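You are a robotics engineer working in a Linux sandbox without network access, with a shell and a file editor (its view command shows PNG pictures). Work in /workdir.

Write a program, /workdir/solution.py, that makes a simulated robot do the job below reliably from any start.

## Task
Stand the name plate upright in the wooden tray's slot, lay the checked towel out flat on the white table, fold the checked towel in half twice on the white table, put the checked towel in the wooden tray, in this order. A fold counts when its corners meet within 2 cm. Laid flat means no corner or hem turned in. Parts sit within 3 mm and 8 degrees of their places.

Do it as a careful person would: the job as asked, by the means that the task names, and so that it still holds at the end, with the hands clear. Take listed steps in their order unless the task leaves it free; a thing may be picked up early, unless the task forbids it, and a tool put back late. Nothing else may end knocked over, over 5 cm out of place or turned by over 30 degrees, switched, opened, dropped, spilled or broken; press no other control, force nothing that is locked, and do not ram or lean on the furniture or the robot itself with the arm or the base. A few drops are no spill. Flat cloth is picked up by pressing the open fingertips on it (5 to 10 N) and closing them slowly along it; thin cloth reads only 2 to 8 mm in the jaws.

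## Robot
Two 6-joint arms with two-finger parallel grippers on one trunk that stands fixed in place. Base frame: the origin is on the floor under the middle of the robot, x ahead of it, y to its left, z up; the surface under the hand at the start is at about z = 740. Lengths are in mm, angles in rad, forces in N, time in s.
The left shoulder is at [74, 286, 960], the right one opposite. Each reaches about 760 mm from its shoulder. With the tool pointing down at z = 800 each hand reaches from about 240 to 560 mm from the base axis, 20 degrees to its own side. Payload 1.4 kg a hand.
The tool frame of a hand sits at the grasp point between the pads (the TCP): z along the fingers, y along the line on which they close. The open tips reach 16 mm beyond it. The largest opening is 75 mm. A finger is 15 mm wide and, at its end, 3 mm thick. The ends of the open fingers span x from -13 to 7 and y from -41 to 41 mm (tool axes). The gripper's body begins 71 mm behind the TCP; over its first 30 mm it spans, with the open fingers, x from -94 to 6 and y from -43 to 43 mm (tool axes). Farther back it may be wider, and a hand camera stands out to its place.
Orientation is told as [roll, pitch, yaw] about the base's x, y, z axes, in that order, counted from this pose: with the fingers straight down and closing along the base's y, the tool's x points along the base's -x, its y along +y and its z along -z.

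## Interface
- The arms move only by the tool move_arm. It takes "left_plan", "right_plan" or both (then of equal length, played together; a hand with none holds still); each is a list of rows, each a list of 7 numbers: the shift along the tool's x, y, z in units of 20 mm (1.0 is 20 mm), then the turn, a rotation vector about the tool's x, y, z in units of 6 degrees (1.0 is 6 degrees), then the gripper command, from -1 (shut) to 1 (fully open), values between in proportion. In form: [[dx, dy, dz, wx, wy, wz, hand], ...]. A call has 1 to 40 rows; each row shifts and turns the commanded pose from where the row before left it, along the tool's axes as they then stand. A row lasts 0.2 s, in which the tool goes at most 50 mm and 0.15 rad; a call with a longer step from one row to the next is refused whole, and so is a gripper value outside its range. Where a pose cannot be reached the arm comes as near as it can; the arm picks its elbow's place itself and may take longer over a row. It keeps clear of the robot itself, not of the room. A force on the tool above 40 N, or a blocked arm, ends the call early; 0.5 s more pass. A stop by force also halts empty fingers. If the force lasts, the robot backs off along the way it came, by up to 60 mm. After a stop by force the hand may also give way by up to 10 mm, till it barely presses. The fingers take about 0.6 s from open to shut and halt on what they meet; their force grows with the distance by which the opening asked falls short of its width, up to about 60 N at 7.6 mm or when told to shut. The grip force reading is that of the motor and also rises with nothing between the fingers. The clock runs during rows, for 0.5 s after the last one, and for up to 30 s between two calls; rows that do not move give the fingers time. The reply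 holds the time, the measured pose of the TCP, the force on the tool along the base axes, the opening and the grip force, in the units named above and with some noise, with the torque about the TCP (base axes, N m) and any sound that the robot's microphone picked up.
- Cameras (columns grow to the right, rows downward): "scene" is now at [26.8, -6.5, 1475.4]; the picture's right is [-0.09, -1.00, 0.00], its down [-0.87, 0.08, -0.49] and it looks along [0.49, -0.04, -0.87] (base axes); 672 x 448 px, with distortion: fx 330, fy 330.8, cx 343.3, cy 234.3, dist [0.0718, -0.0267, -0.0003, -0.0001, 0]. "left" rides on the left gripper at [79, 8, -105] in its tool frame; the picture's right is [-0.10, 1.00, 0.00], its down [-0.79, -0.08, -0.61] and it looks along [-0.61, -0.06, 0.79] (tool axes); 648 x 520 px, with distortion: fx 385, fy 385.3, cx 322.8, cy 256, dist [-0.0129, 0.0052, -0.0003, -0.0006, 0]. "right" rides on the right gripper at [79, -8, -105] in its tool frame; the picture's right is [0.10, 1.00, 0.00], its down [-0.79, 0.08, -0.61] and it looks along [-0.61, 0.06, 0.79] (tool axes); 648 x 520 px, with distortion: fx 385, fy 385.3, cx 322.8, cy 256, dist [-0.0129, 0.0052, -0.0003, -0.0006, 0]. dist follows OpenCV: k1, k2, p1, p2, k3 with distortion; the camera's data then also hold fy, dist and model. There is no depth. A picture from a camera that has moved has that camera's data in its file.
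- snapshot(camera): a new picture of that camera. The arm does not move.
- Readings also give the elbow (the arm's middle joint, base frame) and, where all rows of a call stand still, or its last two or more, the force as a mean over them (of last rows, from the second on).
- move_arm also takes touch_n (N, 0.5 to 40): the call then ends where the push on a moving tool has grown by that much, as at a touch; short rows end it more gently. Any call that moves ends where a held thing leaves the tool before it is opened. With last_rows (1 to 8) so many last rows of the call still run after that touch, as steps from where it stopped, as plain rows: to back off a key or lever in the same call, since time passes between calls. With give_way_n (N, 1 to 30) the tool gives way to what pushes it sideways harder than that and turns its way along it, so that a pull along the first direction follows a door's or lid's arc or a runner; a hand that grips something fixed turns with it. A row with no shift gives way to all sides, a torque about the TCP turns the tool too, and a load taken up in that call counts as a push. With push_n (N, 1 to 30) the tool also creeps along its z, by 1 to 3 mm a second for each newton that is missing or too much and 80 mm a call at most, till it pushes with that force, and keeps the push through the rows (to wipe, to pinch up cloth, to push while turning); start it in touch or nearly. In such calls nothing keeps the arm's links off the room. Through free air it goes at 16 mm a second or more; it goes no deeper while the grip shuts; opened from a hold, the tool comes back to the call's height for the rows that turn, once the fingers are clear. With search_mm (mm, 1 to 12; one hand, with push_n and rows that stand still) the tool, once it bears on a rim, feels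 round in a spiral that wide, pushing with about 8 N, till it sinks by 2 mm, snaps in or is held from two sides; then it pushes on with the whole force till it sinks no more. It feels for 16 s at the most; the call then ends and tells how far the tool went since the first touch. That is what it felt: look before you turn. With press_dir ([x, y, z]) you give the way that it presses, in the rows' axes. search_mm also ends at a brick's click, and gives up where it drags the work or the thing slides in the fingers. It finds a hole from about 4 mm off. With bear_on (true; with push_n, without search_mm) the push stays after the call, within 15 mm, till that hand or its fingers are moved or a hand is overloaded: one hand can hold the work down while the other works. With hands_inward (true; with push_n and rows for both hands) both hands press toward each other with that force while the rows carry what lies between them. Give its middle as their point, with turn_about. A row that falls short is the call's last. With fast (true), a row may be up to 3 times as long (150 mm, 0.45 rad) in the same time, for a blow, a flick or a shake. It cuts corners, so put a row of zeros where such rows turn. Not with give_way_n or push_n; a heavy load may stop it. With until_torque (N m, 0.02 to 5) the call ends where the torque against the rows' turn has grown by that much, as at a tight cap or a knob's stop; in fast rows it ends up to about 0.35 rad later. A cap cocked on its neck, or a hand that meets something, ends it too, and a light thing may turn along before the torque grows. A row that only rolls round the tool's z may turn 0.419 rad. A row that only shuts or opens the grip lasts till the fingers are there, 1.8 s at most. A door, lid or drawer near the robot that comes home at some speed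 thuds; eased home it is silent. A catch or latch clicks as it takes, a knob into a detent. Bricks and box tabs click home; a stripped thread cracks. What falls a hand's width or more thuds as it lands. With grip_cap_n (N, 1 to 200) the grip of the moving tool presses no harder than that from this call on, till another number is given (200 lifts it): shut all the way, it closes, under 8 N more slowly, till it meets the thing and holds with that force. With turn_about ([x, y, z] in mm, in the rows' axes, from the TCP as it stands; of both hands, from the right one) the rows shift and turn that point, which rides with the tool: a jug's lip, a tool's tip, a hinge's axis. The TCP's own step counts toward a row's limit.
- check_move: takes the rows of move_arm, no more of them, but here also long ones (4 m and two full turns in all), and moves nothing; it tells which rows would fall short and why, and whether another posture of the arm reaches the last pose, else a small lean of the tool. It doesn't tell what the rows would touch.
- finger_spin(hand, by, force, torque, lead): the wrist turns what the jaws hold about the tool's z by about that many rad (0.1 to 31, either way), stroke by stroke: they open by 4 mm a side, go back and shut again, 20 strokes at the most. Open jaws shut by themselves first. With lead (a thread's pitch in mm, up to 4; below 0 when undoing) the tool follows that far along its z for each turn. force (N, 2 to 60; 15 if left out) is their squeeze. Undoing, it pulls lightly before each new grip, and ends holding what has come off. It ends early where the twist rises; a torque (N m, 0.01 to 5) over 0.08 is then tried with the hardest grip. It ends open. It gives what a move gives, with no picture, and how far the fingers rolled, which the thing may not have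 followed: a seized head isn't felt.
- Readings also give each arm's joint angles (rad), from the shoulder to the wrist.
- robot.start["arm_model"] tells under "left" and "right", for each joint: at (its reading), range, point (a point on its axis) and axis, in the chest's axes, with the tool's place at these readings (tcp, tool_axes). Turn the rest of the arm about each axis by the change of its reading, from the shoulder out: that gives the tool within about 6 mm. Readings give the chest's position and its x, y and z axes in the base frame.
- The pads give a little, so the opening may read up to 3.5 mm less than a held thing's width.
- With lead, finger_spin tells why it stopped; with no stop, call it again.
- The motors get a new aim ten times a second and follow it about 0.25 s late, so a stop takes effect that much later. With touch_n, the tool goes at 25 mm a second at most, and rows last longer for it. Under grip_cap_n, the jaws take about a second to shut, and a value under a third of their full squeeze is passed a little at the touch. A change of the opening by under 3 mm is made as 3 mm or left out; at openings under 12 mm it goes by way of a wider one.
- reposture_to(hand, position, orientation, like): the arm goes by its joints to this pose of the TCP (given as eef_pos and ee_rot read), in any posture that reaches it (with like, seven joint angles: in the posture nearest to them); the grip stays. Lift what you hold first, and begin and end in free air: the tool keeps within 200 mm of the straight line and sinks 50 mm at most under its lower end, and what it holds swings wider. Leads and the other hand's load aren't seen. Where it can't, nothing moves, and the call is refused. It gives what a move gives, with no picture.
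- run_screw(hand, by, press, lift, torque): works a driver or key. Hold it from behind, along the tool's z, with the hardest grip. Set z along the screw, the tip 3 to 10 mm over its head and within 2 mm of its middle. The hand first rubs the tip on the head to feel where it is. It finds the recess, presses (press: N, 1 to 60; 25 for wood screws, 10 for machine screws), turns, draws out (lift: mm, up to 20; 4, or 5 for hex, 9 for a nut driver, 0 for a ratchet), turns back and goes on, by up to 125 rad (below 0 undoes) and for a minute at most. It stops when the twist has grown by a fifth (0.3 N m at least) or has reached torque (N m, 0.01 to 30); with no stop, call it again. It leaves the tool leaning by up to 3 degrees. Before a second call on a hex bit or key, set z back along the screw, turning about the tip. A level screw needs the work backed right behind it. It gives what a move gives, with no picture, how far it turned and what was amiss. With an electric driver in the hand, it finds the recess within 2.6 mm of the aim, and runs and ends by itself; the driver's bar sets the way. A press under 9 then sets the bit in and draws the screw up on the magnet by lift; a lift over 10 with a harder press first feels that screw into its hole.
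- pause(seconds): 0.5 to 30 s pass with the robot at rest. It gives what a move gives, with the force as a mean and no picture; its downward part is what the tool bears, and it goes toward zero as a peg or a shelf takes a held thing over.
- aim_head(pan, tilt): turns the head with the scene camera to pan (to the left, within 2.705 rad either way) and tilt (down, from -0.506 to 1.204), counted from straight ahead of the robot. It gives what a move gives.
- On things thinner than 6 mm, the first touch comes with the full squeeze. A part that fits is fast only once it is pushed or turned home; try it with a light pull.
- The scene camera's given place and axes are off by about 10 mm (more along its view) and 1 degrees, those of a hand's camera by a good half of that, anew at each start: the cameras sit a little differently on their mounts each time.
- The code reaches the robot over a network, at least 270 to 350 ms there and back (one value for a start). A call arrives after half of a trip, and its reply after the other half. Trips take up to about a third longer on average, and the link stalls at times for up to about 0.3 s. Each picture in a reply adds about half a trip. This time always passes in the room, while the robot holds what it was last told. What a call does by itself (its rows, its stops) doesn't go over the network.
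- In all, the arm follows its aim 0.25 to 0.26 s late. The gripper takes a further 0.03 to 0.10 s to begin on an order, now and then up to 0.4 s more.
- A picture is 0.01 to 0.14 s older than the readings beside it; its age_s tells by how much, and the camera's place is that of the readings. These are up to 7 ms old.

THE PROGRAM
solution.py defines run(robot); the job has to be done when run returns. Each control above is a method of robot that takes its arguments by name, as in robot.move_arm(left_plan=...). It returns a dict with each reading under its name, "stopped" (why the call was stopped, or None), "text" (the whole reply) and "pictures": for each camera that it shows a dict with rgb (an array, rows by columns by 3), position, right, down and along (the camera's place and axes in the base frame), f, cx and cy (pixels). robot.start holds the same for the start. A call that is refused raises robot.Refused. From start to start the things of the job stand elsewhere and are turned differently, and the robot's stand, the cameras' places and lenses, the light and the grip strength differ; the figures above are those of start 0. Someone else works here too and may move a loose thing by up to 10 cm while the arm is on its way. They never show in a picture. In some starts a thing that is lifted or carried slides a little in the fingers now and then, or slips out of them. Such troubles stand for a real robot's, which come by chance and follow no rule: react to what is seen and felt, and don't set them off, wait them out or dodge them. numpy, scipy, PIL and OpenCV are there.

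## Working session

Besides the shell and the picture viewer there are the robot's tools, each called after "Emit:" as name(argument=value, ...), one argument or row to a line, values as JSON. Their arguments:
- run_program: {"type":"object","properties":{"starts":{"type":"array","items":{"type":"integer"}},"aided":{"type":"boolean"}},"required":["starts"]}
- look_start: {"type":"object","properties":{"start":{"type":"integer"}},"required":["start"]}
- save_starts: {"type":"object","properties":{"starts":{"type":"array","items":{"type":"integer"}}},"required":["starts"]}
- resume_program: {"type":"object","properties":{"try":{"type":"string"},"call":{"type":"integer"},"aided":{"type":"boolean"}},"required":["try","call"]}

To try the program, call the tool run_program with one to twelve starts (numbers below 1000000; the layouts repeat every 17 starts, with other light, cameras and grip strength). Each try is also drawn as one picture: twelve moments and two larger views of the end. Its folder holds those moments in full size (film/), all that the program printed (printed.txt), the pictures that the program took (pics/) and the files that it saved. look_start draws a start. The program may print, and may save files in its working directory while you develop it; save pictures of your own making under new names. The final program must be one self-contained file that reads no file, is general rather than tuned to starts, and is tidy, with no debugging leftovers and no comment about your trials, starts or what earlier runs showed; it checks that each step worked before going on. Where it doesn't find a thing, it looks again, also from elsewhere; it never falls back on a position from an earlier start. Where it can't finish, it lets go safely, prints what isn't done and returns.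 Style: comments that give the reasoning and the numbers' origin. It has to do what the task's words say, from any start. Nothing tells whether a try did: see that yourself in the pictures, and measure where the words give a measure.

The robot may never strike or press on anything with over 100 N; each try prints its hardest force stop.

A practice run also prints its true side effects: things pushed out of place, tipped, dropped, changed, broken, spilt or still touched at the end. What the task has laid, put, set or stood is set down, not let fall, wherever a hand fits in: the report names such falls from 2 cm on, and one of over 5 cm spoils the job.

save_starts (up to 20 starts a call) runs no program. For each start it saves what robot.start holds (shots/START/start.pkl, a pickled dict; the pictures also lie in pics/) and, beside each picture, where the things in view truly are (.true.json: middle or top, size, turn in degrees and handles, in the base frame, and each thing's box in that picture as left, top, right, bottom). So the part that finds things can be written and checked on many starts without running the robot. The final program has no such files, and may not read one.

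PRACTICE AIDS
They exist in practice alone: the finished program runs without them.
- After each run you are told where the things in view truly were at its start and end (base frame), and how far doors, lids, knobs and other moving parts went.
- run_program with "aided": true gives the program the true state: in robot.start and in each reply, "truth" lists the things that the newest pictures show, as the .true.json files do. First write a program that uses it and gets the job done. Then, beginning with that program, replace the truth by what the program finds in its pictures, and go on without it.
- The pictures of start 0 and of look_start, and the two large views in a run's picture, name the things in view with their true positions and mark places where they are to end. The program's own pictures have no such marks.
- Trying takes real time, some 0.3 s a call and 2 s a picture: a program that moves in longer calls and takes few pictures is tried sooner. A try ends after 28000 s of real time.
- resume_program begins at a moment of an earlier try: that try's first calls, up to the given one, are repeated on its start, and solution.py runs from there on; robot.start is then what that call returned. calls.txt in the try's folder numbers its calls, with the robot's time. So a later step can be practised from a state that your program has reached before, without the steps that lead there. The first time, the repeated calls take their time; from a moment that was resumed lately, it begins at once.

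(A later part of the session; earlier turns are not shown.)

```bash
cd /workdir; cat src/k_cloth.py
```

```text
# ---------------------------------------------------------------- handling cloth

PINCH_MM = 44.0          # narrower jaws raise too low a pleat to hold
INSET = 48.0             # along a corner's bisector: the corner itself then gets no crease
HEM_GRIP = vec(14, 32)   # from the side and from the held hem: the sides then hang straight
LOW_Z = TABLE_Z + 15     # fingertips at the end of a lay-down

# Where to pinch, the heading along which the jaws are to close, and the heading toward the towel's middle.
Spot = namedtuple("Spot", "point closing inward")


class Lost(Exception):
    """The towel isn't in the hand, or not where it was seen: look again."""


class OutOfReach(Lost):
    """No pose of the hand gets to that spot."""


def both(angle):
    """A direction for the left hand and its mirror image for the right one."""
    return {hand: SIDE[hand] * np.radians(angle) for hand in HANDS}


def yaw_of(R):
    return heading(R[:, 1]) - np.pi / 2


class ClothHands:
    """Pinches, stretches and lays down. The towel is stiff and keeps its creases, so each hand turns with
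    the cloth it holds, and cloth is always laid down trailing: that draws it flat."""

    def __init__(self, station):
        self.station, self.body = station, station.body
        self.holds = {}          # hand: the direction toward the towel's middle, counted from the hand's yaw
        for arm in self.body.arm.values():
            arm.floor = self.floor

    def floor(self, points):
        """The height of the table, the tray or the name plate, with some room round them."""
        points = into(self.station.tray, points)
        tray, plate = (np.abs(points) < TRAY_HALF + 25).all(-1), (np.abs(points - (BOX_X, 0)) < (55, 75)).all(-1)
        return np.select([plate, tray], [RIM_Z + 35, RIM_Z], TABLE_Z)

    def look(self):
        return self.station.look_at_table(self.holds)

    def room(self, half=TOWEL[0] / 2 + 25):
        """The table's near and far x, and the y nearest to the robot's that has that much free table on both sides."""
        (near, right), (far, left) = self.station.table
        rim = out_of(self.station.tray, TRAY_HALF * SQUARE)[:, 1]
        right, left = (right, rim.min()) if self.station.near == "left" else (rim.max(), left)
        spare = min(half, (left - right) / 2)
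        return near, far, float(np.clip(0, right + spare, left - spare))

    def pinch_pose(self, hand, spot, yaw_cost=2.0):
        """Of the two yaws that close the jaws that way, the one whose camera looks at the cloth, if the wrist allows."""
        arm = self.body.arm[hand]
        azimuth = heading(spot.point - arm.base[:2])
        wish = azimuth + np.clip(wrap(spot.inward - azimuth), -0.3, 0.3)
        yaw = wish + wrap(spot.closing + np.pi / 2 - wish, np.pi)
        pose = arm.reach(at_height(spot.point, TABLE_Z), yaw, on_table=True, yaw_cost=yaw_cost)
        if pose is None:
            print("unreachable", hand, spot.point)
            raise OutOfReach
        return pose

    def hover(self, poses, height, grip):
        self.body.move({h: (p + height * UP, R) for h, (p, R) in poses.items()}, by_joints=True, grip=grip)

    def press_depth(self, hand, p):
        """The arm is the softer the farther it reaches."""
        return PRESS + 0.06 * max(norm((p - self.body.arm[hand].base)[:2]) - 420, -60)

    def pinch(self, spots, top=None):
        """Presses the open fingertips on the cloth and closes them along it. With top, the view in which the
        spots were chosen, each hand first finds its spot in its own camera's picture."""
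        body = self.body
        poses = {hand: self.pinch_pose(hand, spot) for hand, spot in spots.items()}
        self.hover(poses, 110, 1.0)
        for more in (0, 5, 8):
            aims = dict(poses)
            if top is not None:
                self.hover(poses, 30, 1.0)
                for hand, (p, R) in poses.items():
                    shift = top.offset(Top(body.look(hand), self.station.table, self.station.tray), spots[hand].point)
                    if shift is None:
                        self.hover(poses, 110, 1.0)
                        raise Lost
                    aims[hand] = p + np.r_[shift, 0], R
                if min(body.arm[hand].margin(*aim) for hand, aim in aims.items()) < 0.02:
                    raise OutOfReach
            self.hover(aims, 55 if top is None else 22, opening(PINCH_MM))
            body.move({h: [(p + 12 * UP, R), (p - (self.press_depth(h, p) + more) * UP, R)] for h, (p, R) in aims.items()},
                      step=9, rest=1)
            felt = {h: (np.degrees(body.pose(h)[1][2, 1]), body.pose(h)[1][:, 0] @ body.now[h + "_moment"], body.tip(h)[2] - TABLE_Z, body.now[h + "_wrist_force"][2]) for h in aims}
            if body.jaws(aims, -1.0, rows=5):
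                body.jaws(aims, -1.0, rows=2)          # a pleat that gives way can end the call early
            body.move({h: (p + 16 * UP, R) for h, (p, R) in aims.items()}, step=14)
            for hand, (p, R) in aims.items():
                dev_pinch(body, hand, aims[hand], felt[hand])
                if body.width(hand) > 0.5:
                    self.holds[hand] = spots[hand].inward - yaw_of(R)
                    del poses[hand]
            if not poses:
                return
        raise Lost

    def carry(self, ways, inward, step=30, leans=None):
        """Takes the fingertips along these ways, each hand turned so that its cloth points inward."""
        goals = {}
        for hand, way in ways.items():
            goals[hand] = [self.body.arm[hand].hold(tip, inward[hand] - self.holds[hand], lean)
                           for tip, lean in zip(way, leans or [0] * len(way))]
            if any(pose is None for pose in goals[hand]):
                print("no hold", hand, way)
                raise Lost
        stopped = self.body.move(goals, step=step, by_joints=True)
        if stopped: print("STOP", stopped, {h: self.body.tip(h).round() for h in ways}, self.body.now["text"].split("\n")[0][:150])
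        if stopped or any(self.body.width(hand) < 0.3 for hand in ways):
            raise Lost

    def carry_pair(self, way, span, inward, step=25, leans=None):
        self.carry({h: [middle + vec(0, SIDE[h] * span / 2, 0) for middle in way] for h in HANDS}, inward, step, leans)

    def stretch(self, middle, most, inward):
        """Lifts the towel and moves the hands apart till it holds them back; returns that span."""
        body = self.body
        span = min(max(norm(body.tip("left") - body.tip("right")) - 15, 200), most)
        while True:
            self.carry_pair([middle], span, inward, step=30)
            lag = sum(SIDE[h] * (body.aim(h)[0] - body.pose(h)[0])[1] for h in HANDS)
            if lag > 12 or span >= most:
                print("  span %.0f lag %.0f" % (span, lag))
                return span - max(lag - 6, 0)
            span = min(span + 22, most)

    @staticmethod
    def glide(start, end, high, low):
        """The way of a lay-down. It sinks at 45 degrees and then levels out, so that the hand outruns the cloth it pays out."""
        return [np.r_[start + s * (end - start), low + (high - low) * (1 - s) ** 1.4] for s in np.linspace(0, 1, 8)]

    def release(self, hands, slide=(0, 0)):
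        """The fingertips open while they press on the table: that spreads the pleat again. Sliding
        meanwhile, they spread it to that side only."""
        body, paths = self.body, {}
        for hand in hands:
            p, R = body.aim(hand)
            p, R = body.arm[hand].reach(at_height(p + TIP * R[:, 2] + np.r_[slide, 0], TABLE_Z), yaw_of(R),
                                        on_table=True, yaw_cost=2.0) or (p, R)
            down = p - (self.press_depth(hand, p) - 6) * UP
            paths[hand] = p - np.r_[slide, -8], down - np.r_[slide, 0], down, p + 70 * UP, R
        body.move({h: [(path[0], path[4]), (path[1], path[4])] for h, path in paths.items()}, step=9)
        body.play({h: [(start + min(s, 1) * (end - start), R, opening(min(s + 0.2, 1) * (PINCH_MM + 8)))
                       for s in np.linspace(0, 1.2, 7)] for h, (_, start, end, _, R) in paths.items()})
        body.move({h: path[3:] for h, path in paths.items()}, step=15)
        for hand in hands:
            self.holds.pop(hand, None)

    def put_down(self):
        """Lowers whatever the hands still hold to the table and lets go."""
        body = self.body
        self.holds = {h: angle for h, angle in self.holds.items() if body.width(h) > 0.3}
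        near, _, y = self.room()
        high = [h for h in self.holds if body.tip(h)[2] > TABLE_Z + 45]
        if high:
            body.move({h: body.arm[h].hold(vec(max(near + 100, 360), y + SIDE[h] * 130, LOW_Z + 15), 0.0) for h in high},
                      step=25, by_joints=True)
        if self.holds:
            self.release(list(self.holds))


# ---------------------------------------------------------------- step 2: laying the towel flat

def corner_spot(frame):
    inward = frame[2] + np.pi / 4
    return Spot(frame[:2] + INSET * along(inward)[:2], inward, inward)


def end_spot(top, end):
    point = top.within(end, INSET)
    return Spot(point, heading(point - end), heading(point - end))


def hem_spot(sheet, k, inset=HEM_GRIP[0]):
    """The spot on the long hem that ends in corner k, that far from the corner."""
    x, y, yaw = sheet.frames(out_of(CORNERS[k], np.roll((inset, HEM_GRIP[1]), k))) + (0, 0, CORNERS[k][2])
    return Spot(vec(x, y), yaw + np.pi / 2 * (1 - k % 2), yaw + np.pi / 4)


def hem_inset(sheet, k):
    """How far from corner k its long hem lies open; a flap that is turned in reaches as far again."""
    faults = sheet.faults()[::-1 if k in (1, 2) else 1, ::-1 if k > 1 else 1][:, :3].any(1)
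    for count in range(len(faults) - 3):
        if not faults[count:count + 4].any():
            return HEM_GRIP[0] + (CHECK * count + 30 if count else 0)
    return TOWEL[0]


class Flattening(ClothHands):
    def run(self):
        self.stalls = 0
        for _ in range(30):
            top = self.look()
            sheets = top.sheets()
            dev_state(self.body, sheets)
            if sheets and sheets[0].flat():
                return sheets[0]
            try:
                self.improve(top, sheets)
            except Lost as lost:
                blame(lost)
                self.put_down()
                if isinstance(lost, OutOfReach):
                    self.fetch()
        raise Trouble("the towel does not lie flat")

    def improve(self, top, sheets):
        if sheets and len(sheets[0].members) >= 36:
            sheet = sheets[0]
            insets = [hem_inset(sheet, k) for k in range(4)]
            clean = [corner.flaw < CLEAN for corner in sheet.corners]
            first = min((0, 2), key=lambda k: insets[k] + insets[k + 1] + 0.05 * sheet.corners[k].frame[0])
            print("  insets", insets)
            if insets[first] + insets[first + 1] < 210:
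                spots = sorted((hem_spot(sheet, k, insets[k]) for k in (first, first + 1)), key=lambda spot: -spot.point[1])
                self.pinch(dict(zip(HANDS, spots)), top)
                way = 1 if np.sin(spots[0].inward - heading(spots[1].point - spots[0].point)) < 0 else -1
                self.lay_hem(way, TOWEL[0] - insets[first] - insets[first + 1] + 12)
                return
        self.open_up(top, sheets)

    def fetch(self):
        """Draws the towel toward the middle of the free room by its nearest part."""
        top = self.look()
        near, _, y = self.room()
        shift = vec(max(near + 150, 410), y) - top.inner(1).mean(0)
        hand = "left" if shift[1] < 0 else "right"
        spot = end_spot(top, top.end(lambda points: points @ unit(shift)))
        try:
            self.pinch({hand: spot})
            self.carry({hand: [at_height(spot.point + shift, LOW_Z + 10)]}, {hand: spot.inward})
        except Lost:
            pass
        self.put_down()

    def trail(self, hand, height):
        """Lets the towel hang from one hand and lays it down toward that hand's side, till the
        fingertips are at height: its end is then a corner."""
        near, _, _ = self.room()
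        x, side = max(near + 130, 400), SIDE[hand]
        way = [p for p in self.glide(vec(x, -side * 20), vec(x, side * 480), TABLE_Z + 515, LOW_Z) if p[2] >= height]
        self.carry({hand: [at_height(self.body.tip(hand), 900), way[0] + 15 * UP] + way[1:]}, both(-90))

    def open_up(self, top, sheets):
        """From a heap to a roughly spread towel."""
        hand, other = OTHER[self.station.near], self.station.near
        corners = sorted((c for sheet in sheets for c in sheet.corners if c.flaw < CLEAN),
                         key=lambda c: norm(c.frame[:2] - self.body.arm[hand].base[:2]))
        if not corners:
            middle = top.inner(1).mean(0)
            self.pinch({hand: end_spot(top, top.end(lambda points: np.linalg.norm(points - middle, axis=1)))})
            self.trail(hand, 0)
            self.release([hand])
            return
        self.pinch({hand: corner_spot(corners[0].frame)})
        self.trail(hand, 880)
        top = self.look()
        dev_state(self.body, top.sheets())
        end = top.end(lambda points: -SIDE[hand] * points[:, 1])
        corners = [c for sheet in top.sheets() for c in sheet.corners if c.flaw < CLEAN and SIDE[hand] * (c.frame[1] - end[1]) < 70]
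        self.pinch({other: corner_spot(min(corners, key=lambda c: c.flaw).frame) if corners else end_spot(top, end)})
        self.lay_diagonal()

    def lay_diagonal(self):
        """Laid down folded along its diagonal, the towel shows its other two corners as peaks.
        A long hem runs from the upper peak to one of the hands."""
        near, far, y = self.room(norm(TOWEL) / 2 + 15)
        span = self.stretch(vec(430, y, 1030), 480, both(-90))
        self.carry_pair(self.glide(vec(min(far - 80, 650), y), vec(max(near + 35, 275), y), 1020, LOW_Z), span, both(-90))
        top = self.look()
        sheets = top.sheets()
        dev_state(self.body, sheets)
        clean = [k for sheet in sheets[:1] for k in range(4) if sheet.corners[k].flaw < CLEAN]
        options = []
        for k in clean:
            frame = sheets[0].corners[k].frame
            for hand in HANDS:
                x, y = into(frame, self.body.tip(hand))
                axis = int(hand == "right")
                run, off = ((x, y), (y, x))[axis]
                if 335 < run < 450 and -25 < off < 90:
                    options.append((-run, hand, frame, axis))
        if not options:
            self.release(HANDS)
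            return
        run, hand, frame, axis = min(options, key=lambda option: option[0])
        print("  keep", hand, -run)
        self.release([OTHER[hand]], (0, -SIDE[hand] * 20))
        self.pinch({OTHER[hand]: Spot(out_of(frame, np.roll(HEM_GRIP, axis)), frame[2] + np.pi / 2 * (1 - axis), frame[2] + np.pi / 4)}, top)
        self.lay_hem(1, 420)

    def lay_hem(self, way, most):
        """Both hands hold a long hem and lay the towel down, going away from the robot (way = 1) or toward it."""
        near, far, y = self.room()
        inward, ahead = both(-90 - 45 * way), vec(way, 0)
        span = self.stretch(vec(450, y, 1060), most, inward)
        if way > 0:
            end = vec(max(near + 295, 570), y)
            start = end - 375 * ahead
        else:
            start, end = vec(min(far - 60, 700), y), vec(max(near + 50, 280), y)
        # With the fingertips swung forward, the strip beyond them lands pointing outward.
        glide = self.glide(start, end - 45 * ahead, 1045, 785) + [np.r_[end - 32 * ahead, LOW_Z]]
        self.carry_pair(glide, span, inward, leans=[0] * 7 + [way * np.radians(35)] * 2)
        self.release(HANDS, 32 * ahead)
```

```bash
cd /workdir; cat src/j_job.py; cat src/dev.py; cat exp.py
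```

```text
# ---------------------------------------------------------------- the robot at the table

PRESS = 16.0               # the soft arm turns this overtravel into the 5 to 10 N that a pinch needs
HEAD_TILT = 1.05           # with the head straight, the scene camera then sees the whole table


class Station:
    """The robot with calibrated cameras, and where the tray stands."""

    def __init__(self, robot):
        self.robot, self.body = robot, Body(robot)
        self.tray = self.table = self.near = self.surveyed = None

    def park(self, hands=HANDS):
        """Beside the table's near corners the arms hide nothing from the scene camera."""
        goals = {h: (vec(250, SIDE[h] * 520, 980), tool_down(SIDE[h] * np.pi / 4)) for h in hands}
        goals = {h: goal for h, goal in goals.items() if norm(self.body.aim(h)[0] - goal[0]) > 15}
        if goals:
            self.body.move(goals, step=45, by_joints=True)

    def hand_view(self, hand, tip, yaw, lean=0.0):
        pose = self.body.arm[hand].reach(tip, np.radians(yaw), np.radians(lean))
        if pose is None:
            return None
        self.body.move({hand: pose}, step=45, by_joints=True, grip=1.0)
        return self.body.look(hand)

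    def head_view(self, pan=0.0):
        self.robot.aim_head(pan=float(pan), tilt=HEAD_TILT)
        return self.body.look("scene")

    def find_tray(self):
        """With the head straight first, then turned to either side."""
        for pan in (0.0, -0.6, 0.6, -0.3):
            view = self.head_view(pan)
            tray = tray_pose(view)
            if tray is not None:
                return tray, view
        raise Trouble("the wooden tray is not to be seen")

    def survey(self):
        """Shows the tray to all three cameras and calibrates them on it. Turning the head brings the
        tray to the part of the scene picture where the towel will be."""
        self.park()
        for _ in range(3):
            tray, first = self.find_tray()
            x, y, side = tray[0], tray[1], np.sign(tray[1])
            self.near = "left" if side > 0 else "right"
            far = OTHER[self.near]
            views = [first] + [self.head_view(heading(tray) + side * turn) for turn in (-0.1, 0.45)]
            self.robot.aim_head(pan=0.0, tilt=HEAD_TILT)
            views += [self.hand_view(far, vec(min(x - 110, 380), side * min(abs(y) - 340, 40), 880), 0),   # for the fingertips
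                      self.hand_view(far, vec(min(x - 130, 370), side * min(abs(y) - 170, 130), 1020), side * 50, 10),
                      self.hand_view(far, vec(min(x - 20, 450), side * min(abs(y) - 220, 130), 980), side * 90, 15)]
            self.park([far])
            views += [self.hand_view(self.near, vec(x - 110, y - side * 300, 880), -side * 10),
                      self.hand_view(self.near, vec(x - 80, y - side * 50, 930), side * 90),
                      self.hand_view(self.near, vec(x - 130, y, 840), 0, -15),
                      self.hand_view(self.near, vec(x - 130, y, 950), 0)]
            self.park([self.near])
            if norm((self.find_tray()[0] - tray) * (1, 1, 150)) > 5:
                continue                                    # it was moved meanwhile
            self.surveyed = [view for view in views if view is not None], tray
            self.tray, agreeing = calibrate(self.body, *self.surveyed)
            if len(agreeing) >= 6 and len(set(agreeing)) == 3:
                self.table = find_table(self.body.correct(first), self.tray)
                return
        raise Trouble("the cameras do not agree on the tray")

    def look_at_table(self, holding=()):
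        """The table from above, with the free hands out of the way. The tray may have been moved."""
        self.park([hand for hand in HANDS if hand not in holding])
        view = self.body.look("scene")
        tray = None if holding else tray_pose(view)
        if tray is not None:
            self.tray = tray
        return Top(view, self.table, self.tray)

    def feel_table(self):
        """A pinch needs both fingertips level within a degree, which the cameras alone don't give. So
        each hand bears on the bare table with one fingertip and then the other, in two directions."""
        body, touches = self.body, []
        for hand in HANDS:
            base = body.arm[hand].base[:2]
            for _ in range(3):
                spots = self.look_at_table().bare(70)
                spots = spots[(np.linalg.norm(spots - base, axis=1) < 450) & (spots[:, 0] > 280)]
                if not len(spots):
                    break
                spot = spots[np.linalg.norm(spots - vec(420, SIDE[hand] * 150), axis=1).argmin()]
                felt = []
                for yaw in (0.0, -SIDE[hand] * np.pi / 2):
                    for side in (-1, 1):
                        R = tool_down(yaw, 0.0, side * np.radians(-5))
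                        p = at_height(spot, TABLE_Z) - TIP * R[:, 2]
                        if side < 0:
                            body.move({hand: (p + 45 * UP, R)}, by_joints=True, grip=1.0)
                        body.move({hand: [(p + 12 * UP, R)] * (side < 0) + [(p - PRESS * UP, R)]}, step=9, rest=2)
                        felt.append((hand, side, body.reading(hand)))
                    body.move({hand: (p + 60 * UP, R)}, step=20)
                if np.linalg.norm(self.look_at_table().bare(50) - spot, axis=1).min() < 5:    # and it still is bare
                    touches += felt
                    break
        calibrate(body, *self.surveyed, touches)

    def clear(self, hand, poses, grip):
        """Whether the arm passes these poses without meeting a limit or the robot's stand."""
        if min(self.body.arm[hand].margin(*pose) for pose in poses) < 0.1:
            return False
        rows, (p0, R0) = [], self.body.told[hand]
        for p, R in (self.body.arm[hand].read(*pose) for pose in poses):
            rows.append([float(v) for v in np.r_[R0.T @ (p - p0) / ROW_MM, rotvec(R0.T @ R) / ROW_RAD, grip]])
            p0, R0 = p, R
        return "fall short" not in self.robot.check_move(**{hand + "_plan": rows})["text"]


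# ---------------------------------------------------------------- step 1: the name plate

SURE = 0.55                # the lettering scores 0.7 to 0.9, other things under 0.4
PAD = vec(-3, 0, 8)        # the middle of the pads' last 16 mm, tool axes
PLATE_GRIP = vec(0, 0, 16)     # 12 mm under the top edge: the fingertips stay above the slot's box
SPARE = vec(3, 0, 0)           # room for the last corrections


class PlateWork:
    """The plate is held by its two narrow edges: so the hand gets to it even under the stand's
    overhang, and its camera sees the plate's foot and the slot together."""

    def __init__(self, station):
        self.station, self.body, self.hand = station, station.body, station.near

    def run(self):
        plate = None
        for _ in range(5):
            held, plate = self.pick_up(plate or self.search()), None
            if held is None:
                continue
            if abs(held[1][0, 2]) > np.sin(np.radians(19)):
                plate = self.stand_down(held)       # the camera sees it edge-on: take it anew in the open
            elif self.insert(held):
                return
        raise Trouble("the name plate does not stand in its slot")

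    def search(self):
        """Looks along the strip before the tray, then along the rest of the table."""
        x, y, side = self.station.tray[0], self.station.tray[1], SIDE[self.hand]
        for back, aside in ((110, 110), (110, 20), (110, -70), (150, 60), (150, -30), (60, 200), (150, 200),
                            (110, -160), (0, 110), (0, 200), (110, 300), (0, 300), (110, 400), (0, 400)):
            view = self.station.hand_view(self.hand, vec(max(x - back, 270), y - side * aside, 865), side * 90)
            score, plate = (0, None) if view is None else Lettering(view).find()
            if score > SURE:
                facing_ahead = self.body.arm[self.hand].reach(self.body.tip(self.hand) + 10 * UP, 0.0, -0.2)
                self.body.move({self.hand: facing_ahead}, by_joints=True)
                return plate
        raise Trouble("the name plate is not to be seen")

    def pose_at(self, plate, lean, away, up):
        """The grasp pose with that lean (degrees), shifted away from the robot and up; None if the
        arm can't get there."""
        yaw = wrap(heading(plate[1][:, 1]) - self.station.tray[2], np.pi) + self.station.tray[2]
        R = tool_down(yaw, np.radians(lean))
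        p = plate[0] + plate[1] @ PLATE_GRIP - R @ PAD + vec(away, 0, up)
        way = [p + vec(50, 0, 30), p - 30 * R[:, 2] - SPARE, p - SPARE]
        return (p, R) if self.station.clear(self.hand, [(point, R) for point in way], 1.0) else None

    def look_closely(self, plate):
        """From the robot's side or, where the stand is in the way, from behind."""
        for option in ((-15, 10, 37), (-39, 64, 30), (0, 0, 38)):
            pose = self.pose_at(plate, *option)
            if pose is not None:
                way = [(pose[0] + (40, 0, 20), pose[1])] if norm(self.body.aim(self.hand)[0] - pose[0]) > 70 else []
                self.body.move({self.hand: way + [pose]}, step=30, by_joints=True, rest=1)
                score, seen = Lettering(self.body.look(self.hand)).find()
                print("hover %.2f" % score, seen and seen[0] - plate[0])
                if score > SURE:
                    return seen
        return None

    def shift(self, by, **options):
        p, R = self.body.aim(self.hand)
        self.body.move({self.hand: (p + by, R)}, **options)

    def pick_up(self, plate):
        """Returns the plate's pose in tool axes, or None if it isn't in the hand."""
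        body, hand = self.body, self.hand
        for _ in range(3):                          # till two looks agree: the plate may be moved meanwhile
            before, plate = plate, self.look_closely(plate)
            if plate is None:
                self.shift(vec(40, 0, 25))
                return None
            if norm(plate[0] - before[0]) < 10:
                break
        # Leaning the hand away from the robot, and taking the plate lower, keeps it clear of the stand.
        options = (-15, 0, 0), (-15, 4, 0), (-33, 0, -8), (-39, 4, -16), (-5, 0, 0), (10, 0, 0)
        poses = (self.pose_at(plate, *option) for option in options)
        p, R = next((pose for pose in poses if pose is not None), (None, None))
        if p is None:
            raise Trouble("the name plate is out of reach")
        body.approach(hand, (p, R), -R[:, 2], (36, 27, 0))
        body.jaws([hand], opening(2 * PLATE_HALF[0] - 10), rows=8)
        body.jaws([hand], -1.0, rows=1, rest=1)
        p, R = body.pose(hand)
        held = R.T @ (plate[0] - p) * (1, 0, 1), R.T @ plate[1]
        if not self.holding():
            body.jaws([hand], 1.0)
        self.shift(-42 * R[:, 2], step=12)
        if not self.holding():
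            self.shift(vec(40, 0, 20))
            return None
        return held

    def holding(self):
        return abs(self.body.width(self.hand) - 2 * PLATE_HALF[0] + 1.5) < 4

    def carry_pose(self, held, foot, yaw):
        """The hand's pose that holds the plate upright across yaw, with its foot's middle at foot."""
        across = heading((self.body.pose(self.hand)[1] @ held[1])[:, 1])
        R = rot(UP * (across + wrap(yaw - across, np.pi) - np.pi / 2)) @ held[1].T
        return foot + PLATE_HALF[2] * UP - R @ held[0], R

    def let_go(self):
        """Stops pressing, opens, and draws the fingers out along their length."""
        (p, R), (aim, _) = self.body.pose(self.hand), self.body.aim(self.hand)
        self.shift((p - aim) * (1, 1, 0.7))
        self.body.jaws([self.hand], 1.0)
        self.shift(-45 * R[:, 2], step=15)

    def stand_down(self, held):
        """Stands the plate on the table in front of the slot and returns its pose."""
        tray = self.station.tray
        foot = np.r_[out_of(tray, (BOX_X - 38, 0)), TABLE_Z]
        goal = self.carry_pose(held, foot, tray[2])
        self.body.move({self.hand: (goal[0] + 38 * UP, goal[1])}, step=15)
        self.body.approach(self.hand, goal, UP, (12, 6, -7))
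        self.let_go()
        return standing_plate(*foot[:2], tray[2] - np.pi / 2)

    def sight(self, held):
        """Holds the plate just behind the slot, where one picture shows both: the camera's errors then
        cancel. Returns the plate's pose in the hand and the slot's, or None for the slot."""
        body, hand, tray = self.body, self.hand, self.station.tray
        mouth = np.r_[out_of(tray, (BOX_X, 0)), BOX_Z]
        for behind in (36, 44):
            body.move({hand: self.carry_pose(held, mouth + behind * along(tray[2]) + 14 * UP, tray[2])}, step=20, rest=1)
            view = body.look(hand)
            p, R = view.tool
            plate, slot = find_held_plate(view, (p + R @ held[0], R @ held[1])), find_slot(view, tray)
            print("slot", slot and (slot[0] - mouth, np.degrees(slot[1] - tray[2]).round(1)), "plate", plate and (R.T @ (plate[0] - p) - held[0], np.degrees(rotvec(held[1].T @ R.T @ plate[1]))))
            if plate is not None:
                held = R.T @ (plate[0] - p), R.T @ plate[1]
                if slot is not None:
                    break
        return held, slot

    def enter(self, held, slot):
        """Lowers the plate into the slot; True if it is in. From 9 mm on it can't topple any more,
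        and pulling it out askew could lift the light tray."""
        body, hand = self.body, self.hand
        goal = self.carry_pose(held, *slot)
        body.move({hand: (goal[0] + 17 * UP, goal[1])}, step=12)
        body.approach(hand, goal, UP, (12, 8, 4))
        print("off", body.pose(hand)[0] - goal[0])

        def depth():
            return goal[0][2] - body.pose(hand)[0][2]

        # The soft arm turns 8 mm of overtravel into about 4 N: light enough to slide the foot about on the rim.
        self.shift(-12 * UP, step=3, rest=1)
        p, R = body.aim(hand)
        print("depth %.1f" % depth())
        for aside in (0, 3.5, -3.5):
            if depth() < 4:
                sweep = [(p + rot(UP * slot[1]) @ vec(ahead, aside, 0), R) for ahead in (-5, 5, 0)]
                body.move({hand: sweep}, step=1.2, rest=1)
                print("sweep %.1f" % depth())
        if depth() >= 4:
            self.shift(-(SLOT_DEPTH - 2) * UP, step=4, rest=1)
        print("in %.1f" % depth())
        return depth() > 9

    def insert(self, held):
        body, hand = self.body, self.hand
        for _ in range(5):
            held, slot = self.sight(held)
            if not self.holding():
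                return False
            if slot is None:                          # the tray has been moved
                self.shift(80 * UP)
                self.station.park([hand])
                self.station.tray = self.station.find_tray()[0]
                body.move({hand: self.carry_pose(held, at_height(self.station.tray, 880) - (110, 0, 0),
                                                 self.station.tray[2])}, by_joints=True)
            elif self.enter(held, slot):
                self.let_go()
                return self.seated(slot)
            else:
                body.move({hand: self.carry_pose(held, slot[0] + 16 * UP, slot[1])}, step=8)
        raise Trouble("the name plate does not go into the slot")

    def seated(self, slot):
        """The lettering must show where it is when the plate stands on the slot's floor."""
        def pose_of(x, y, yaw):
            return vec(x, y, slot[0][2] - SLOT_DEPTH + PLATE_HALF[2]), rot(UP * yaw)

        lettering = Lettering(self.body.look(self.hand))
        score, plate = lettering.refine(pose_of, np.r_[slot[0][:2], slot[1] - np.pi / 2])
        print("seated %.2f" % score, plate[0] - slot[0])
        return score > SURE and norm((plate[0] - slot[0])[:2]) < 6


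# ---- development aids
import time as _time, pickle as _pickle
np.set_printoptions(precision=1, suppress=True, linewidth=220)
rad = np.radians
import builtins as _b
say = _b.print
if __name__ == '<run_path>':
    def print(*a, **k):
        with open('log.txt', 'a') as f: _b.print(*a, **k, file=f)


class Spy:
    def __init__(self, robot, verbose=True):
        self._r = robot; self.start = robot.start; self.Refused = robot.Refused; self.n = 0; self.truth = robot.start.get('truth'); self.v = verbose
        self.log = []
        self.last = robot.start

    def __getattr__(self, name):
        f = getattr(self._r, name)
        def call(**k):
            t0 = _time.time()
            r = f(**k); self.n += 1
            if r.get('truth'): self.truth = r['truth']
            if 'left_eef_pos' in r: self.last = r
            if name == 'snapshot':
                rec = dict(pic=r['pictures'][k['camera']], truth=r.get('truth'), cam=k['camera'], state={a: b for a, b in self.last.items() if a not in ('pictures', 'text', 'truth', 'arm_model')})
                rec['pic'] = dict(rec['pic']); rec['png'] = cv2.imencode('.png', rec['pic'].pop('rgb')[:, :, ::-1])[1].tobytes()
                _pickle.dump(rec, open('s%03d_%s.pkl' % (self.n, k['camera']), 'wb'))
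                if self.v: print('#%d snap %s' % (self.n, k['camera']))
            elif name == 'move_arm' and self.v:
                s = ''
                for h in HANDS:
                    if h + '_plan' in k:
                        s += ' %s n%d p%s r%s F%s w%.1f g%.0f' % (h[0], len(k[h + '_plan']), np.array(r[h + '_eef_pos']), np.degrees(r[h + '_ee_rot']), np.array(r[h + '_wrist_force']), r[h + '_grip_width'], r[h + '_grip_force'])
                extra = [l for l in r['text'].split('\n') if not l.startswith(('stopped', 'time', 'left_', 'right_', 'left joints', 'right joints', 'chest', 'head'))]
                print('#%d t%.1f%s %s %s real %.1f' % (self.n, r['time'], s, (r['stopped'] or '')[:90], extra or '', _time.time() - t0))
            return r
        return call

    def thing(self, name):
        for t in self.truth or []:
            if t['name'] == name: return t


def dev_pinch(body, h, pose, felt=(0, 0, 0, 0)):
    t = body.robot.thing('checked towel'); p = pose[0] + TIP * pose[1][:, 2]
    d = np.linalg.norm(np.array(t['own_corners'])[:, :2] - p[:2], axis=1) if t else np.zeros(1)
    print('#%d %s %d,%d y%d w%.1f c%d d%.0f r%.1f M%.2f z%.0f F%.0f' % (body.robot.n, h[0], p[0], p[1], np.degrees(wrap(heading(pose[1][:, 1]) - np.pi / 2)), body.width(h), d.argmin(), d.min(), *felt))


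def dev_state(body, sheets):
    t = body.robot.thing('checked towel'); s = sheets[0] if sheets else None
    print('#%d t%.0f open %s' % (body.robot.n, body.now['time'], t and t['lies_open']), [len(x.members) for x in sheets[:3]],
          s and '%s faults %d slack %.0f' % (' '.join('%.2f' % c.flaw for c in s.corners), s.faults().sum(), s.slack()))
    if body.now['time'] > LIMIT: raise Trouble('time')


LIMIT = 1e9


def resumed(robot, cal):
    r = Spy(robot, False); s = Station.__new__(Station); b = s.body = Body.__new__(Body); s.robot = b.robot = r
    b.now = r.pause(seconds=0.5); A = np.array
    b.arm = {h: Arm(ARM_MODEL[h], A(b.now["chest position"], float)) for h in HANDS}
    for h in HANDS: b.arm[h].error = A(cal['error'][h])
    b.grip = {h: 1.0 if b.width(h) > 60 else opening(b.width(h)) if b.width(h) > 8 else -1.0 for h in HANDS}
    b.told = {h: b.reading(h) for h in HANDS}
    b.mount = {c: A(m) for c, m in cal['mount'].items()}; b.seat = {h: (A(p), A(R)) for h, (p, R) in cal['seat'].items()}
    s.tray, s.table, s.near = A(cal['tray']), tuple(A(cal['table'])), 'right'
    save_cal(s)
    return r, s


def save_cal(s):
    _pickle.dump((s.tray, s.body.mount, {h: s.body.arm[h].error for h in HANDS}, s.table), open('cal.pkl', 'wb'))


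def blame(e):
    import traceback
    print(type(e).__name__, ' '.join('%s:%d' % (x.name, x.lineno) for x in traceback.extract_tb(e.__traceback__)[1:]), e)


ARM_MODEL = {'left': {'at': [0.77405, 0.30491, 0.0, 1.56032, 1.27357, 1.57446, 0.77004], 'range': [[-2.58309, 3.01942], [-1.53589, 2.05949], [0.0, 0.0], [0.03491, 3.05433], [-1.53589, 1.53589], [0.03491, 3.10669], [-2.05949, 2.05949]], 'point': [[60.0, 300.0, -40.9], [74.3, 286.0, 0.0], [74.3, 286.0, 0.0], [131.0, 230.6, 251.8], [311.1, 54.5, 238.1], [339.5, 26.8, 164.2], [311.4, 54.4, 128.8]], 'axis': [[0.0, 0.0, -1.0], [0.6991, 0.715, 0.0], [0.0, 0.0, 0.0], [0.6991, 0.715, 0.0], [0.6991, 0.715, 0.0], [0.715, -0.6991, 0.0028], [-0.0046, -0.0007, 1.0]], 'slides': [False, False, False, False, False, False, False], 'tcp': [268.0, 54.7, -2.4], 'tool_axes': [[-1.0, 0.004, -0.0046], [0.004, 1.0, 0.0007], [0.0046, 0.0007, -1.0]]}, 'right': {'at': [0.46565, 0.14364, 0.0, 1.60727, 1.38876, 1.56661, 0.46408], 'range': [[-2.58309, 3.01942], [-1.53589, 2.05949], [0.0, 0.0], [0.03491, 3.05433], [-1.53589, 1.53589], [0.03491, 3.10669], [-2.05949, 2.05949]], 'point': [[60.0, -300.0, -40.9], [77.9, -291.0, 0.0], [77.9, -291.0, 0.0], [111.6, -274.0, 261.3], [336.6, -161.0, 276.4], [372.0, -143.2, 202.5], [336.7, -160.8, 167.1]], 'axis': [[0.0, 0.0, 1.0], [-0.4491, 0.8935, 0.0], [0.0, 0.0, 0.0], [-0.4491, 0.8935, 0.0], [-0.4491, 0.8935, 0.0], [-0.8935, -0.4491, -0.0021], [0.0, 0.0046, -1.0]], 'slides': [False, False, False, False, False, False, False], 'tcp': [292.7, -160.2, 36.1], 'tool_axes': [[-1.0, -0.0016, 0.0], [-0.0016, 1.0, 0.0046], [0.0, 0.0046, -1.0]]}}

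LIMIT = 430
def run(robot):
    r=Spy(robot,False); s=Station(r); s.survey(); s.feel_table(); save_cal(s)
    f=Flattening(s)
    try:
        f.run(); say('flat', s.body.now['time'])
    except Exception as e: blame(e); say('not flat', repr(e)); f.put_down()
```

```bash
cd /workdir; cat tools/off.py tools/embed.py tools/lg.py tools/seq.py tools/big.py tools/zoom.py; ls runs | tail -20
```

```text
"""offline helpers: the program's namespace and a Body without a robot"""
import sys,glob,pickle,types; sys.path.insert(0,'/workdir/tools')
from pk import load,thing
from mont import mont
src=''.join(open(f).read() for f in sorted(glob.glob('/workdir/src/[a-z]_*.py')))
exec(compile(src,'sol','exec'),globals())
np.set_printoptions(precision=1,suppress=True,linewidth=220)
def body(i=0):
    return Body(types.SimpleNamespace(start=pickle.load(open(f'/workdir/shots/{i%17}/start.pkl','rb'))))
def views(b,pat):
    rs=[load(f) for f in sorted(glob.glob(pat))]
    vs=[b.correct(View(r['pic'],r['cam'])) for r in rs]
    for v,r in zip(vs,rs):
        v.rec=r
        if v.camera in HANDS: v.opening=r['state'].get(v.camera+'_grip_width',75)
    return vs
def dots(v,uv,col=(0,255,0),im=None,r=1):
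    im=v.rgb[:,:,::-1].copy() if im is None else im
    for p in np.reshape(uv,(-1,2)): cv2.circle(im,(int(p[0]*8),int(p[1]*8)),r*8,col,-1,cv2.LINE_AA,3)
    return im
def calibrated(i,run='024'):
    cal=pickle.load(open('/workdir/tmp/cal.pkl','rb')); b=body(i); t,b.mount,e=cal[i]
    for h in HANDS: b.arm[h].error=e[h]
    vs=views(b,f'/workdir/runs/{run}_start{i}/s*.pkl')
    for h in HANDS: b.fingers[h]=find_fingers([v for v in vs[:9] if v.camera==h])[1]
    return b,[b.correct(v) for v in vs],t
def plane(v,o,a,c,ha,hc,res):
    A,C=np.meshgrid(np.arange(-ha,ha+1e-6,res),np.arange(-hc,hc+1e-6,res))
    uv=v.project(o+A[...,None]*a+C[...,None]*c).astype(np.float32)
    return cv2.remap(v.rgb[:,:,::-1].copy(),uv[...,0],uv[...,1],cv2.INTER_CUBIC)
def tried(run,i):
    b=body(i); d=f'/workdir/runs/{run}_start{i}'; t,b.mount,e,*rest=pickle.load(open(d+'/cal.pkl','rb')); b.table=rest[0] if rest else None
    for h in HANDS: b.arm[h].error=e[h]
    vs=views(b,d+'/s*.pkl')
    return b,dict(zip([int(f.split('/s')[-1][:3]) for f in sorted(glob.glob(d+'/s*.pkl'))],vs)),t
"""embed.py run start : CAL literal for resumed runs"""
import sys; sys.path.insert(0,'/workdir/tools')
from off import *
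run,i=sys.argv[1],int(sys.argv[2]); t,m,e,table=pickle.load(open(f'runs/{run}_start{i}/cal.pkl','rb'))[:4]; b=body(i)
L=lambda a: np.round(np.array(a,float),6).tolist()
print('CAL =',dict(tray=L(t),table=L(table),mount={c:L(v) for c,v in m.items()},error={c:L(v) for c,v in e.items()},seat={h:(L(p),L(R)) for h,(p,R) in b.seat.items()}))
"""lg.py run starts: condensed logs"""
import sys,re
run=sys.argv[1]
for i in sys.argv[2:]:
    out=[]
    for l in open(f'runs/{run}_start{i}/log.txt'):
        l=l.rstrip()
        if 'offset' in l:
            m=re.findall(r'-?[\d.]+',l); 
            if float(m[2])<0.86 or max(abs(float(m[0])),abs(float(m[1])))>10: out.append('off(%s,%s %s)'%(m[0][:-1],m[1][:-1],m[2]))
            continue
        m=re.match(r'#(\d+) ([lr]) (\S+) y(\S+) w(\S+) c(\d) d(\d+) (.*)',l)
        if m: out.append('%s:c%s/%s w%s'%(m[2],m[6],m[7],m[5])+('!(%s y%s %s)'%(m[3],m[4],m[8]) if float(m[5])<0.5 else '')); continue
        m=re.match(r'#(\d+) t(\d+) open (\S+) (.*)',l)
        if m: out.append('\n  #%s %s %s |'%(m[1],m[3],re.sub(r'(\d\.\d)\d',r'\1',m[4]).replace('faults ','f').replace('slack ','s'))); continue
        out.append(re.sub(r'np.float64\((\d+).0\)',r'\1',l.strip()))
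    print('==',i,' '.join(out))
"""seq.py out run res starts... : the scene pictures of the cloth stage from above"""
import sys; sys.path.insert(0,'/workdir/tools')
from off import *
out,run,res=sys.argv[1],sys.argv[2],float(sys.argv[3])
starts=[int(a) for a in sys.argv[4:]] or sorted(int(d.split('start')[1]) for d in glob.glob(f'runs/{run}_start*'))
import os; first=int(os.environ.get('FIRST',5)); last=int(os.environ.get('LAST',99))
rows=[]
for i in starts:
    b,vs,t=tried(run,i); sc=[(k,v) for k,v in vs.items() if v.camera=='scene'][first:last]; row=[]
    for k,v in sc:
        c=vec(max(t[0]-10,450),max(t[1]+400,0),741.5); im=plane(v,c,vec(0,-1,0),vec(-1,0,0),330,260,res)
        tw=thing(v.rec,'checked towel')
        for q in (tw['own_corners'] if tw else []):
            q=v.on_level(v.project(np.array(q)),741.5)-c
            cv2.circle(im,(int((330-q[1])/res),int((260-q[0])/res)),2,(255,0,0),-1)
        cv2.putText(im,'%d #%d %s'%(i,k,tw and tw['lies_open']),(3,13),0,0.45,(0,255,255),1,cv2.LINE_AA); row.append(im)
    rows.append(row)
n=max(len(r) for r in rows); z=next(r for r in rows if r)[0]*0; cols=int(os.environ.get('COLS',n))
cv2.imwrite(out,mont([im for r in rows for im in r+[z]*((n-len(r)) if cols==n else 0)],cols))
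"""big.py out res cols run:start:call ... : top views centred on the towel"""
import sys; sys.path.insert(0,'/workdir/tools')
from off import *
out,res,cols=sys.argv[1],float(sys.argv[2]),int(sys.argv[3]); ims=[]; cache={}
for a in sys.argv[4:]:
    run,i,k=a.split(':'); i=int(i); k=int(k)
    if (run,i) not in cache: cache[run,i]=tried(run,i)
    b,vs,t=cache[run,i]; k=k if k>=0 else [n for n,v in vs.items() if v.camera=='scene'][k]; v=vs[k]; tw=thing(v.rec,'checked towel'); tc=np.array(tw['own_corners'])
    c=at_height((tc.min(0)+tc.max(0))/2,741.5); im=plane(v,c,vec(0,-1,0),vec(-1,0,0),260,200,res)
    im=np.clip(im*(215/np.percentile(im.max(2),90)),0,255).astype(np.uint8)
    for q in tc:
        z=q[2]; q=v.on_level(v.project(q),741.5)-c; q=(int((260-q[1])/res),int((200-q[0])/res))
        cv2.circle(im,q,2,(255,0,0),-1); cv2.putText(im,'%d'%(z-741),(q[0]+4,q[1]+12),0,0.4,(255,0,0),1)
    cv2.putText(im,'%s:%d #%d %s'%(run,i,k,tw['lies_open']),(3,13),0,0.45,(0,0,0),1,cv2.LINE_AA); ims.append(im)
cv2.imwrite(out,mont(ims,cols))
"""zoom.py out cols run:start:call:corner ... : close-ups round a true corner"""
import sys; sys.path.insert(0,'/workdir/tools')
from off import *
out,cols=sys.argv[1],int(sys.argv[2]); ims=[]; cache={}; res=0.8; H=100
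for a in sys.argv[3:]:
    run,i,k,n=a.split(':'); i=int(i); k=int(k); n=int(n)
    if (run,i) not in cache: cache[run,i]=tried(run,i)
    b,vs,t=cache[run,i]; v=vs[k]; tw=thing(v.rec,'checked towel'); tc=np.array(tw['own_corners'])
    c=at_height(tc[n]+0.08*(tc.mean(0)-tc[n]),741.5); im=plane(v,c,vec(0,-1,0),vec(-1,0,0),H,H,res)
    im=np.clip(im*(215/np.percentile(im.max(2),90)),0,255).astype(np.uint8)
    q=tc[n]; z=q[2]; q=v.on_level(v.project(q),741.5)-c; q=(int((H-q[1])/res),int((H-q[0])/res))
    cv2.circle(im,q,2,(255,0,0),-1); cv2.putText(im,'%d'%(z-741),(q[0]+4,q[1]+12),0,0.4,(255,0,0),1)
    cv2.putText(im,'%s %s'%(a,v.camera),(3,13),0,0.45,(0,0,0),1,cv2.LINE_AA); ims.append(im)
cv2.imwrite(out,mont(ims,cols))
039_start11
039_start16
039_start2
039_start3
039_start5
039_start6
039_start8
039_start9
040_start0
040_start1
040_start11
040_start16
040_start2
040_start3
040_start4
040_start5
040_start6
040_start7
040_start8
040_start9
```

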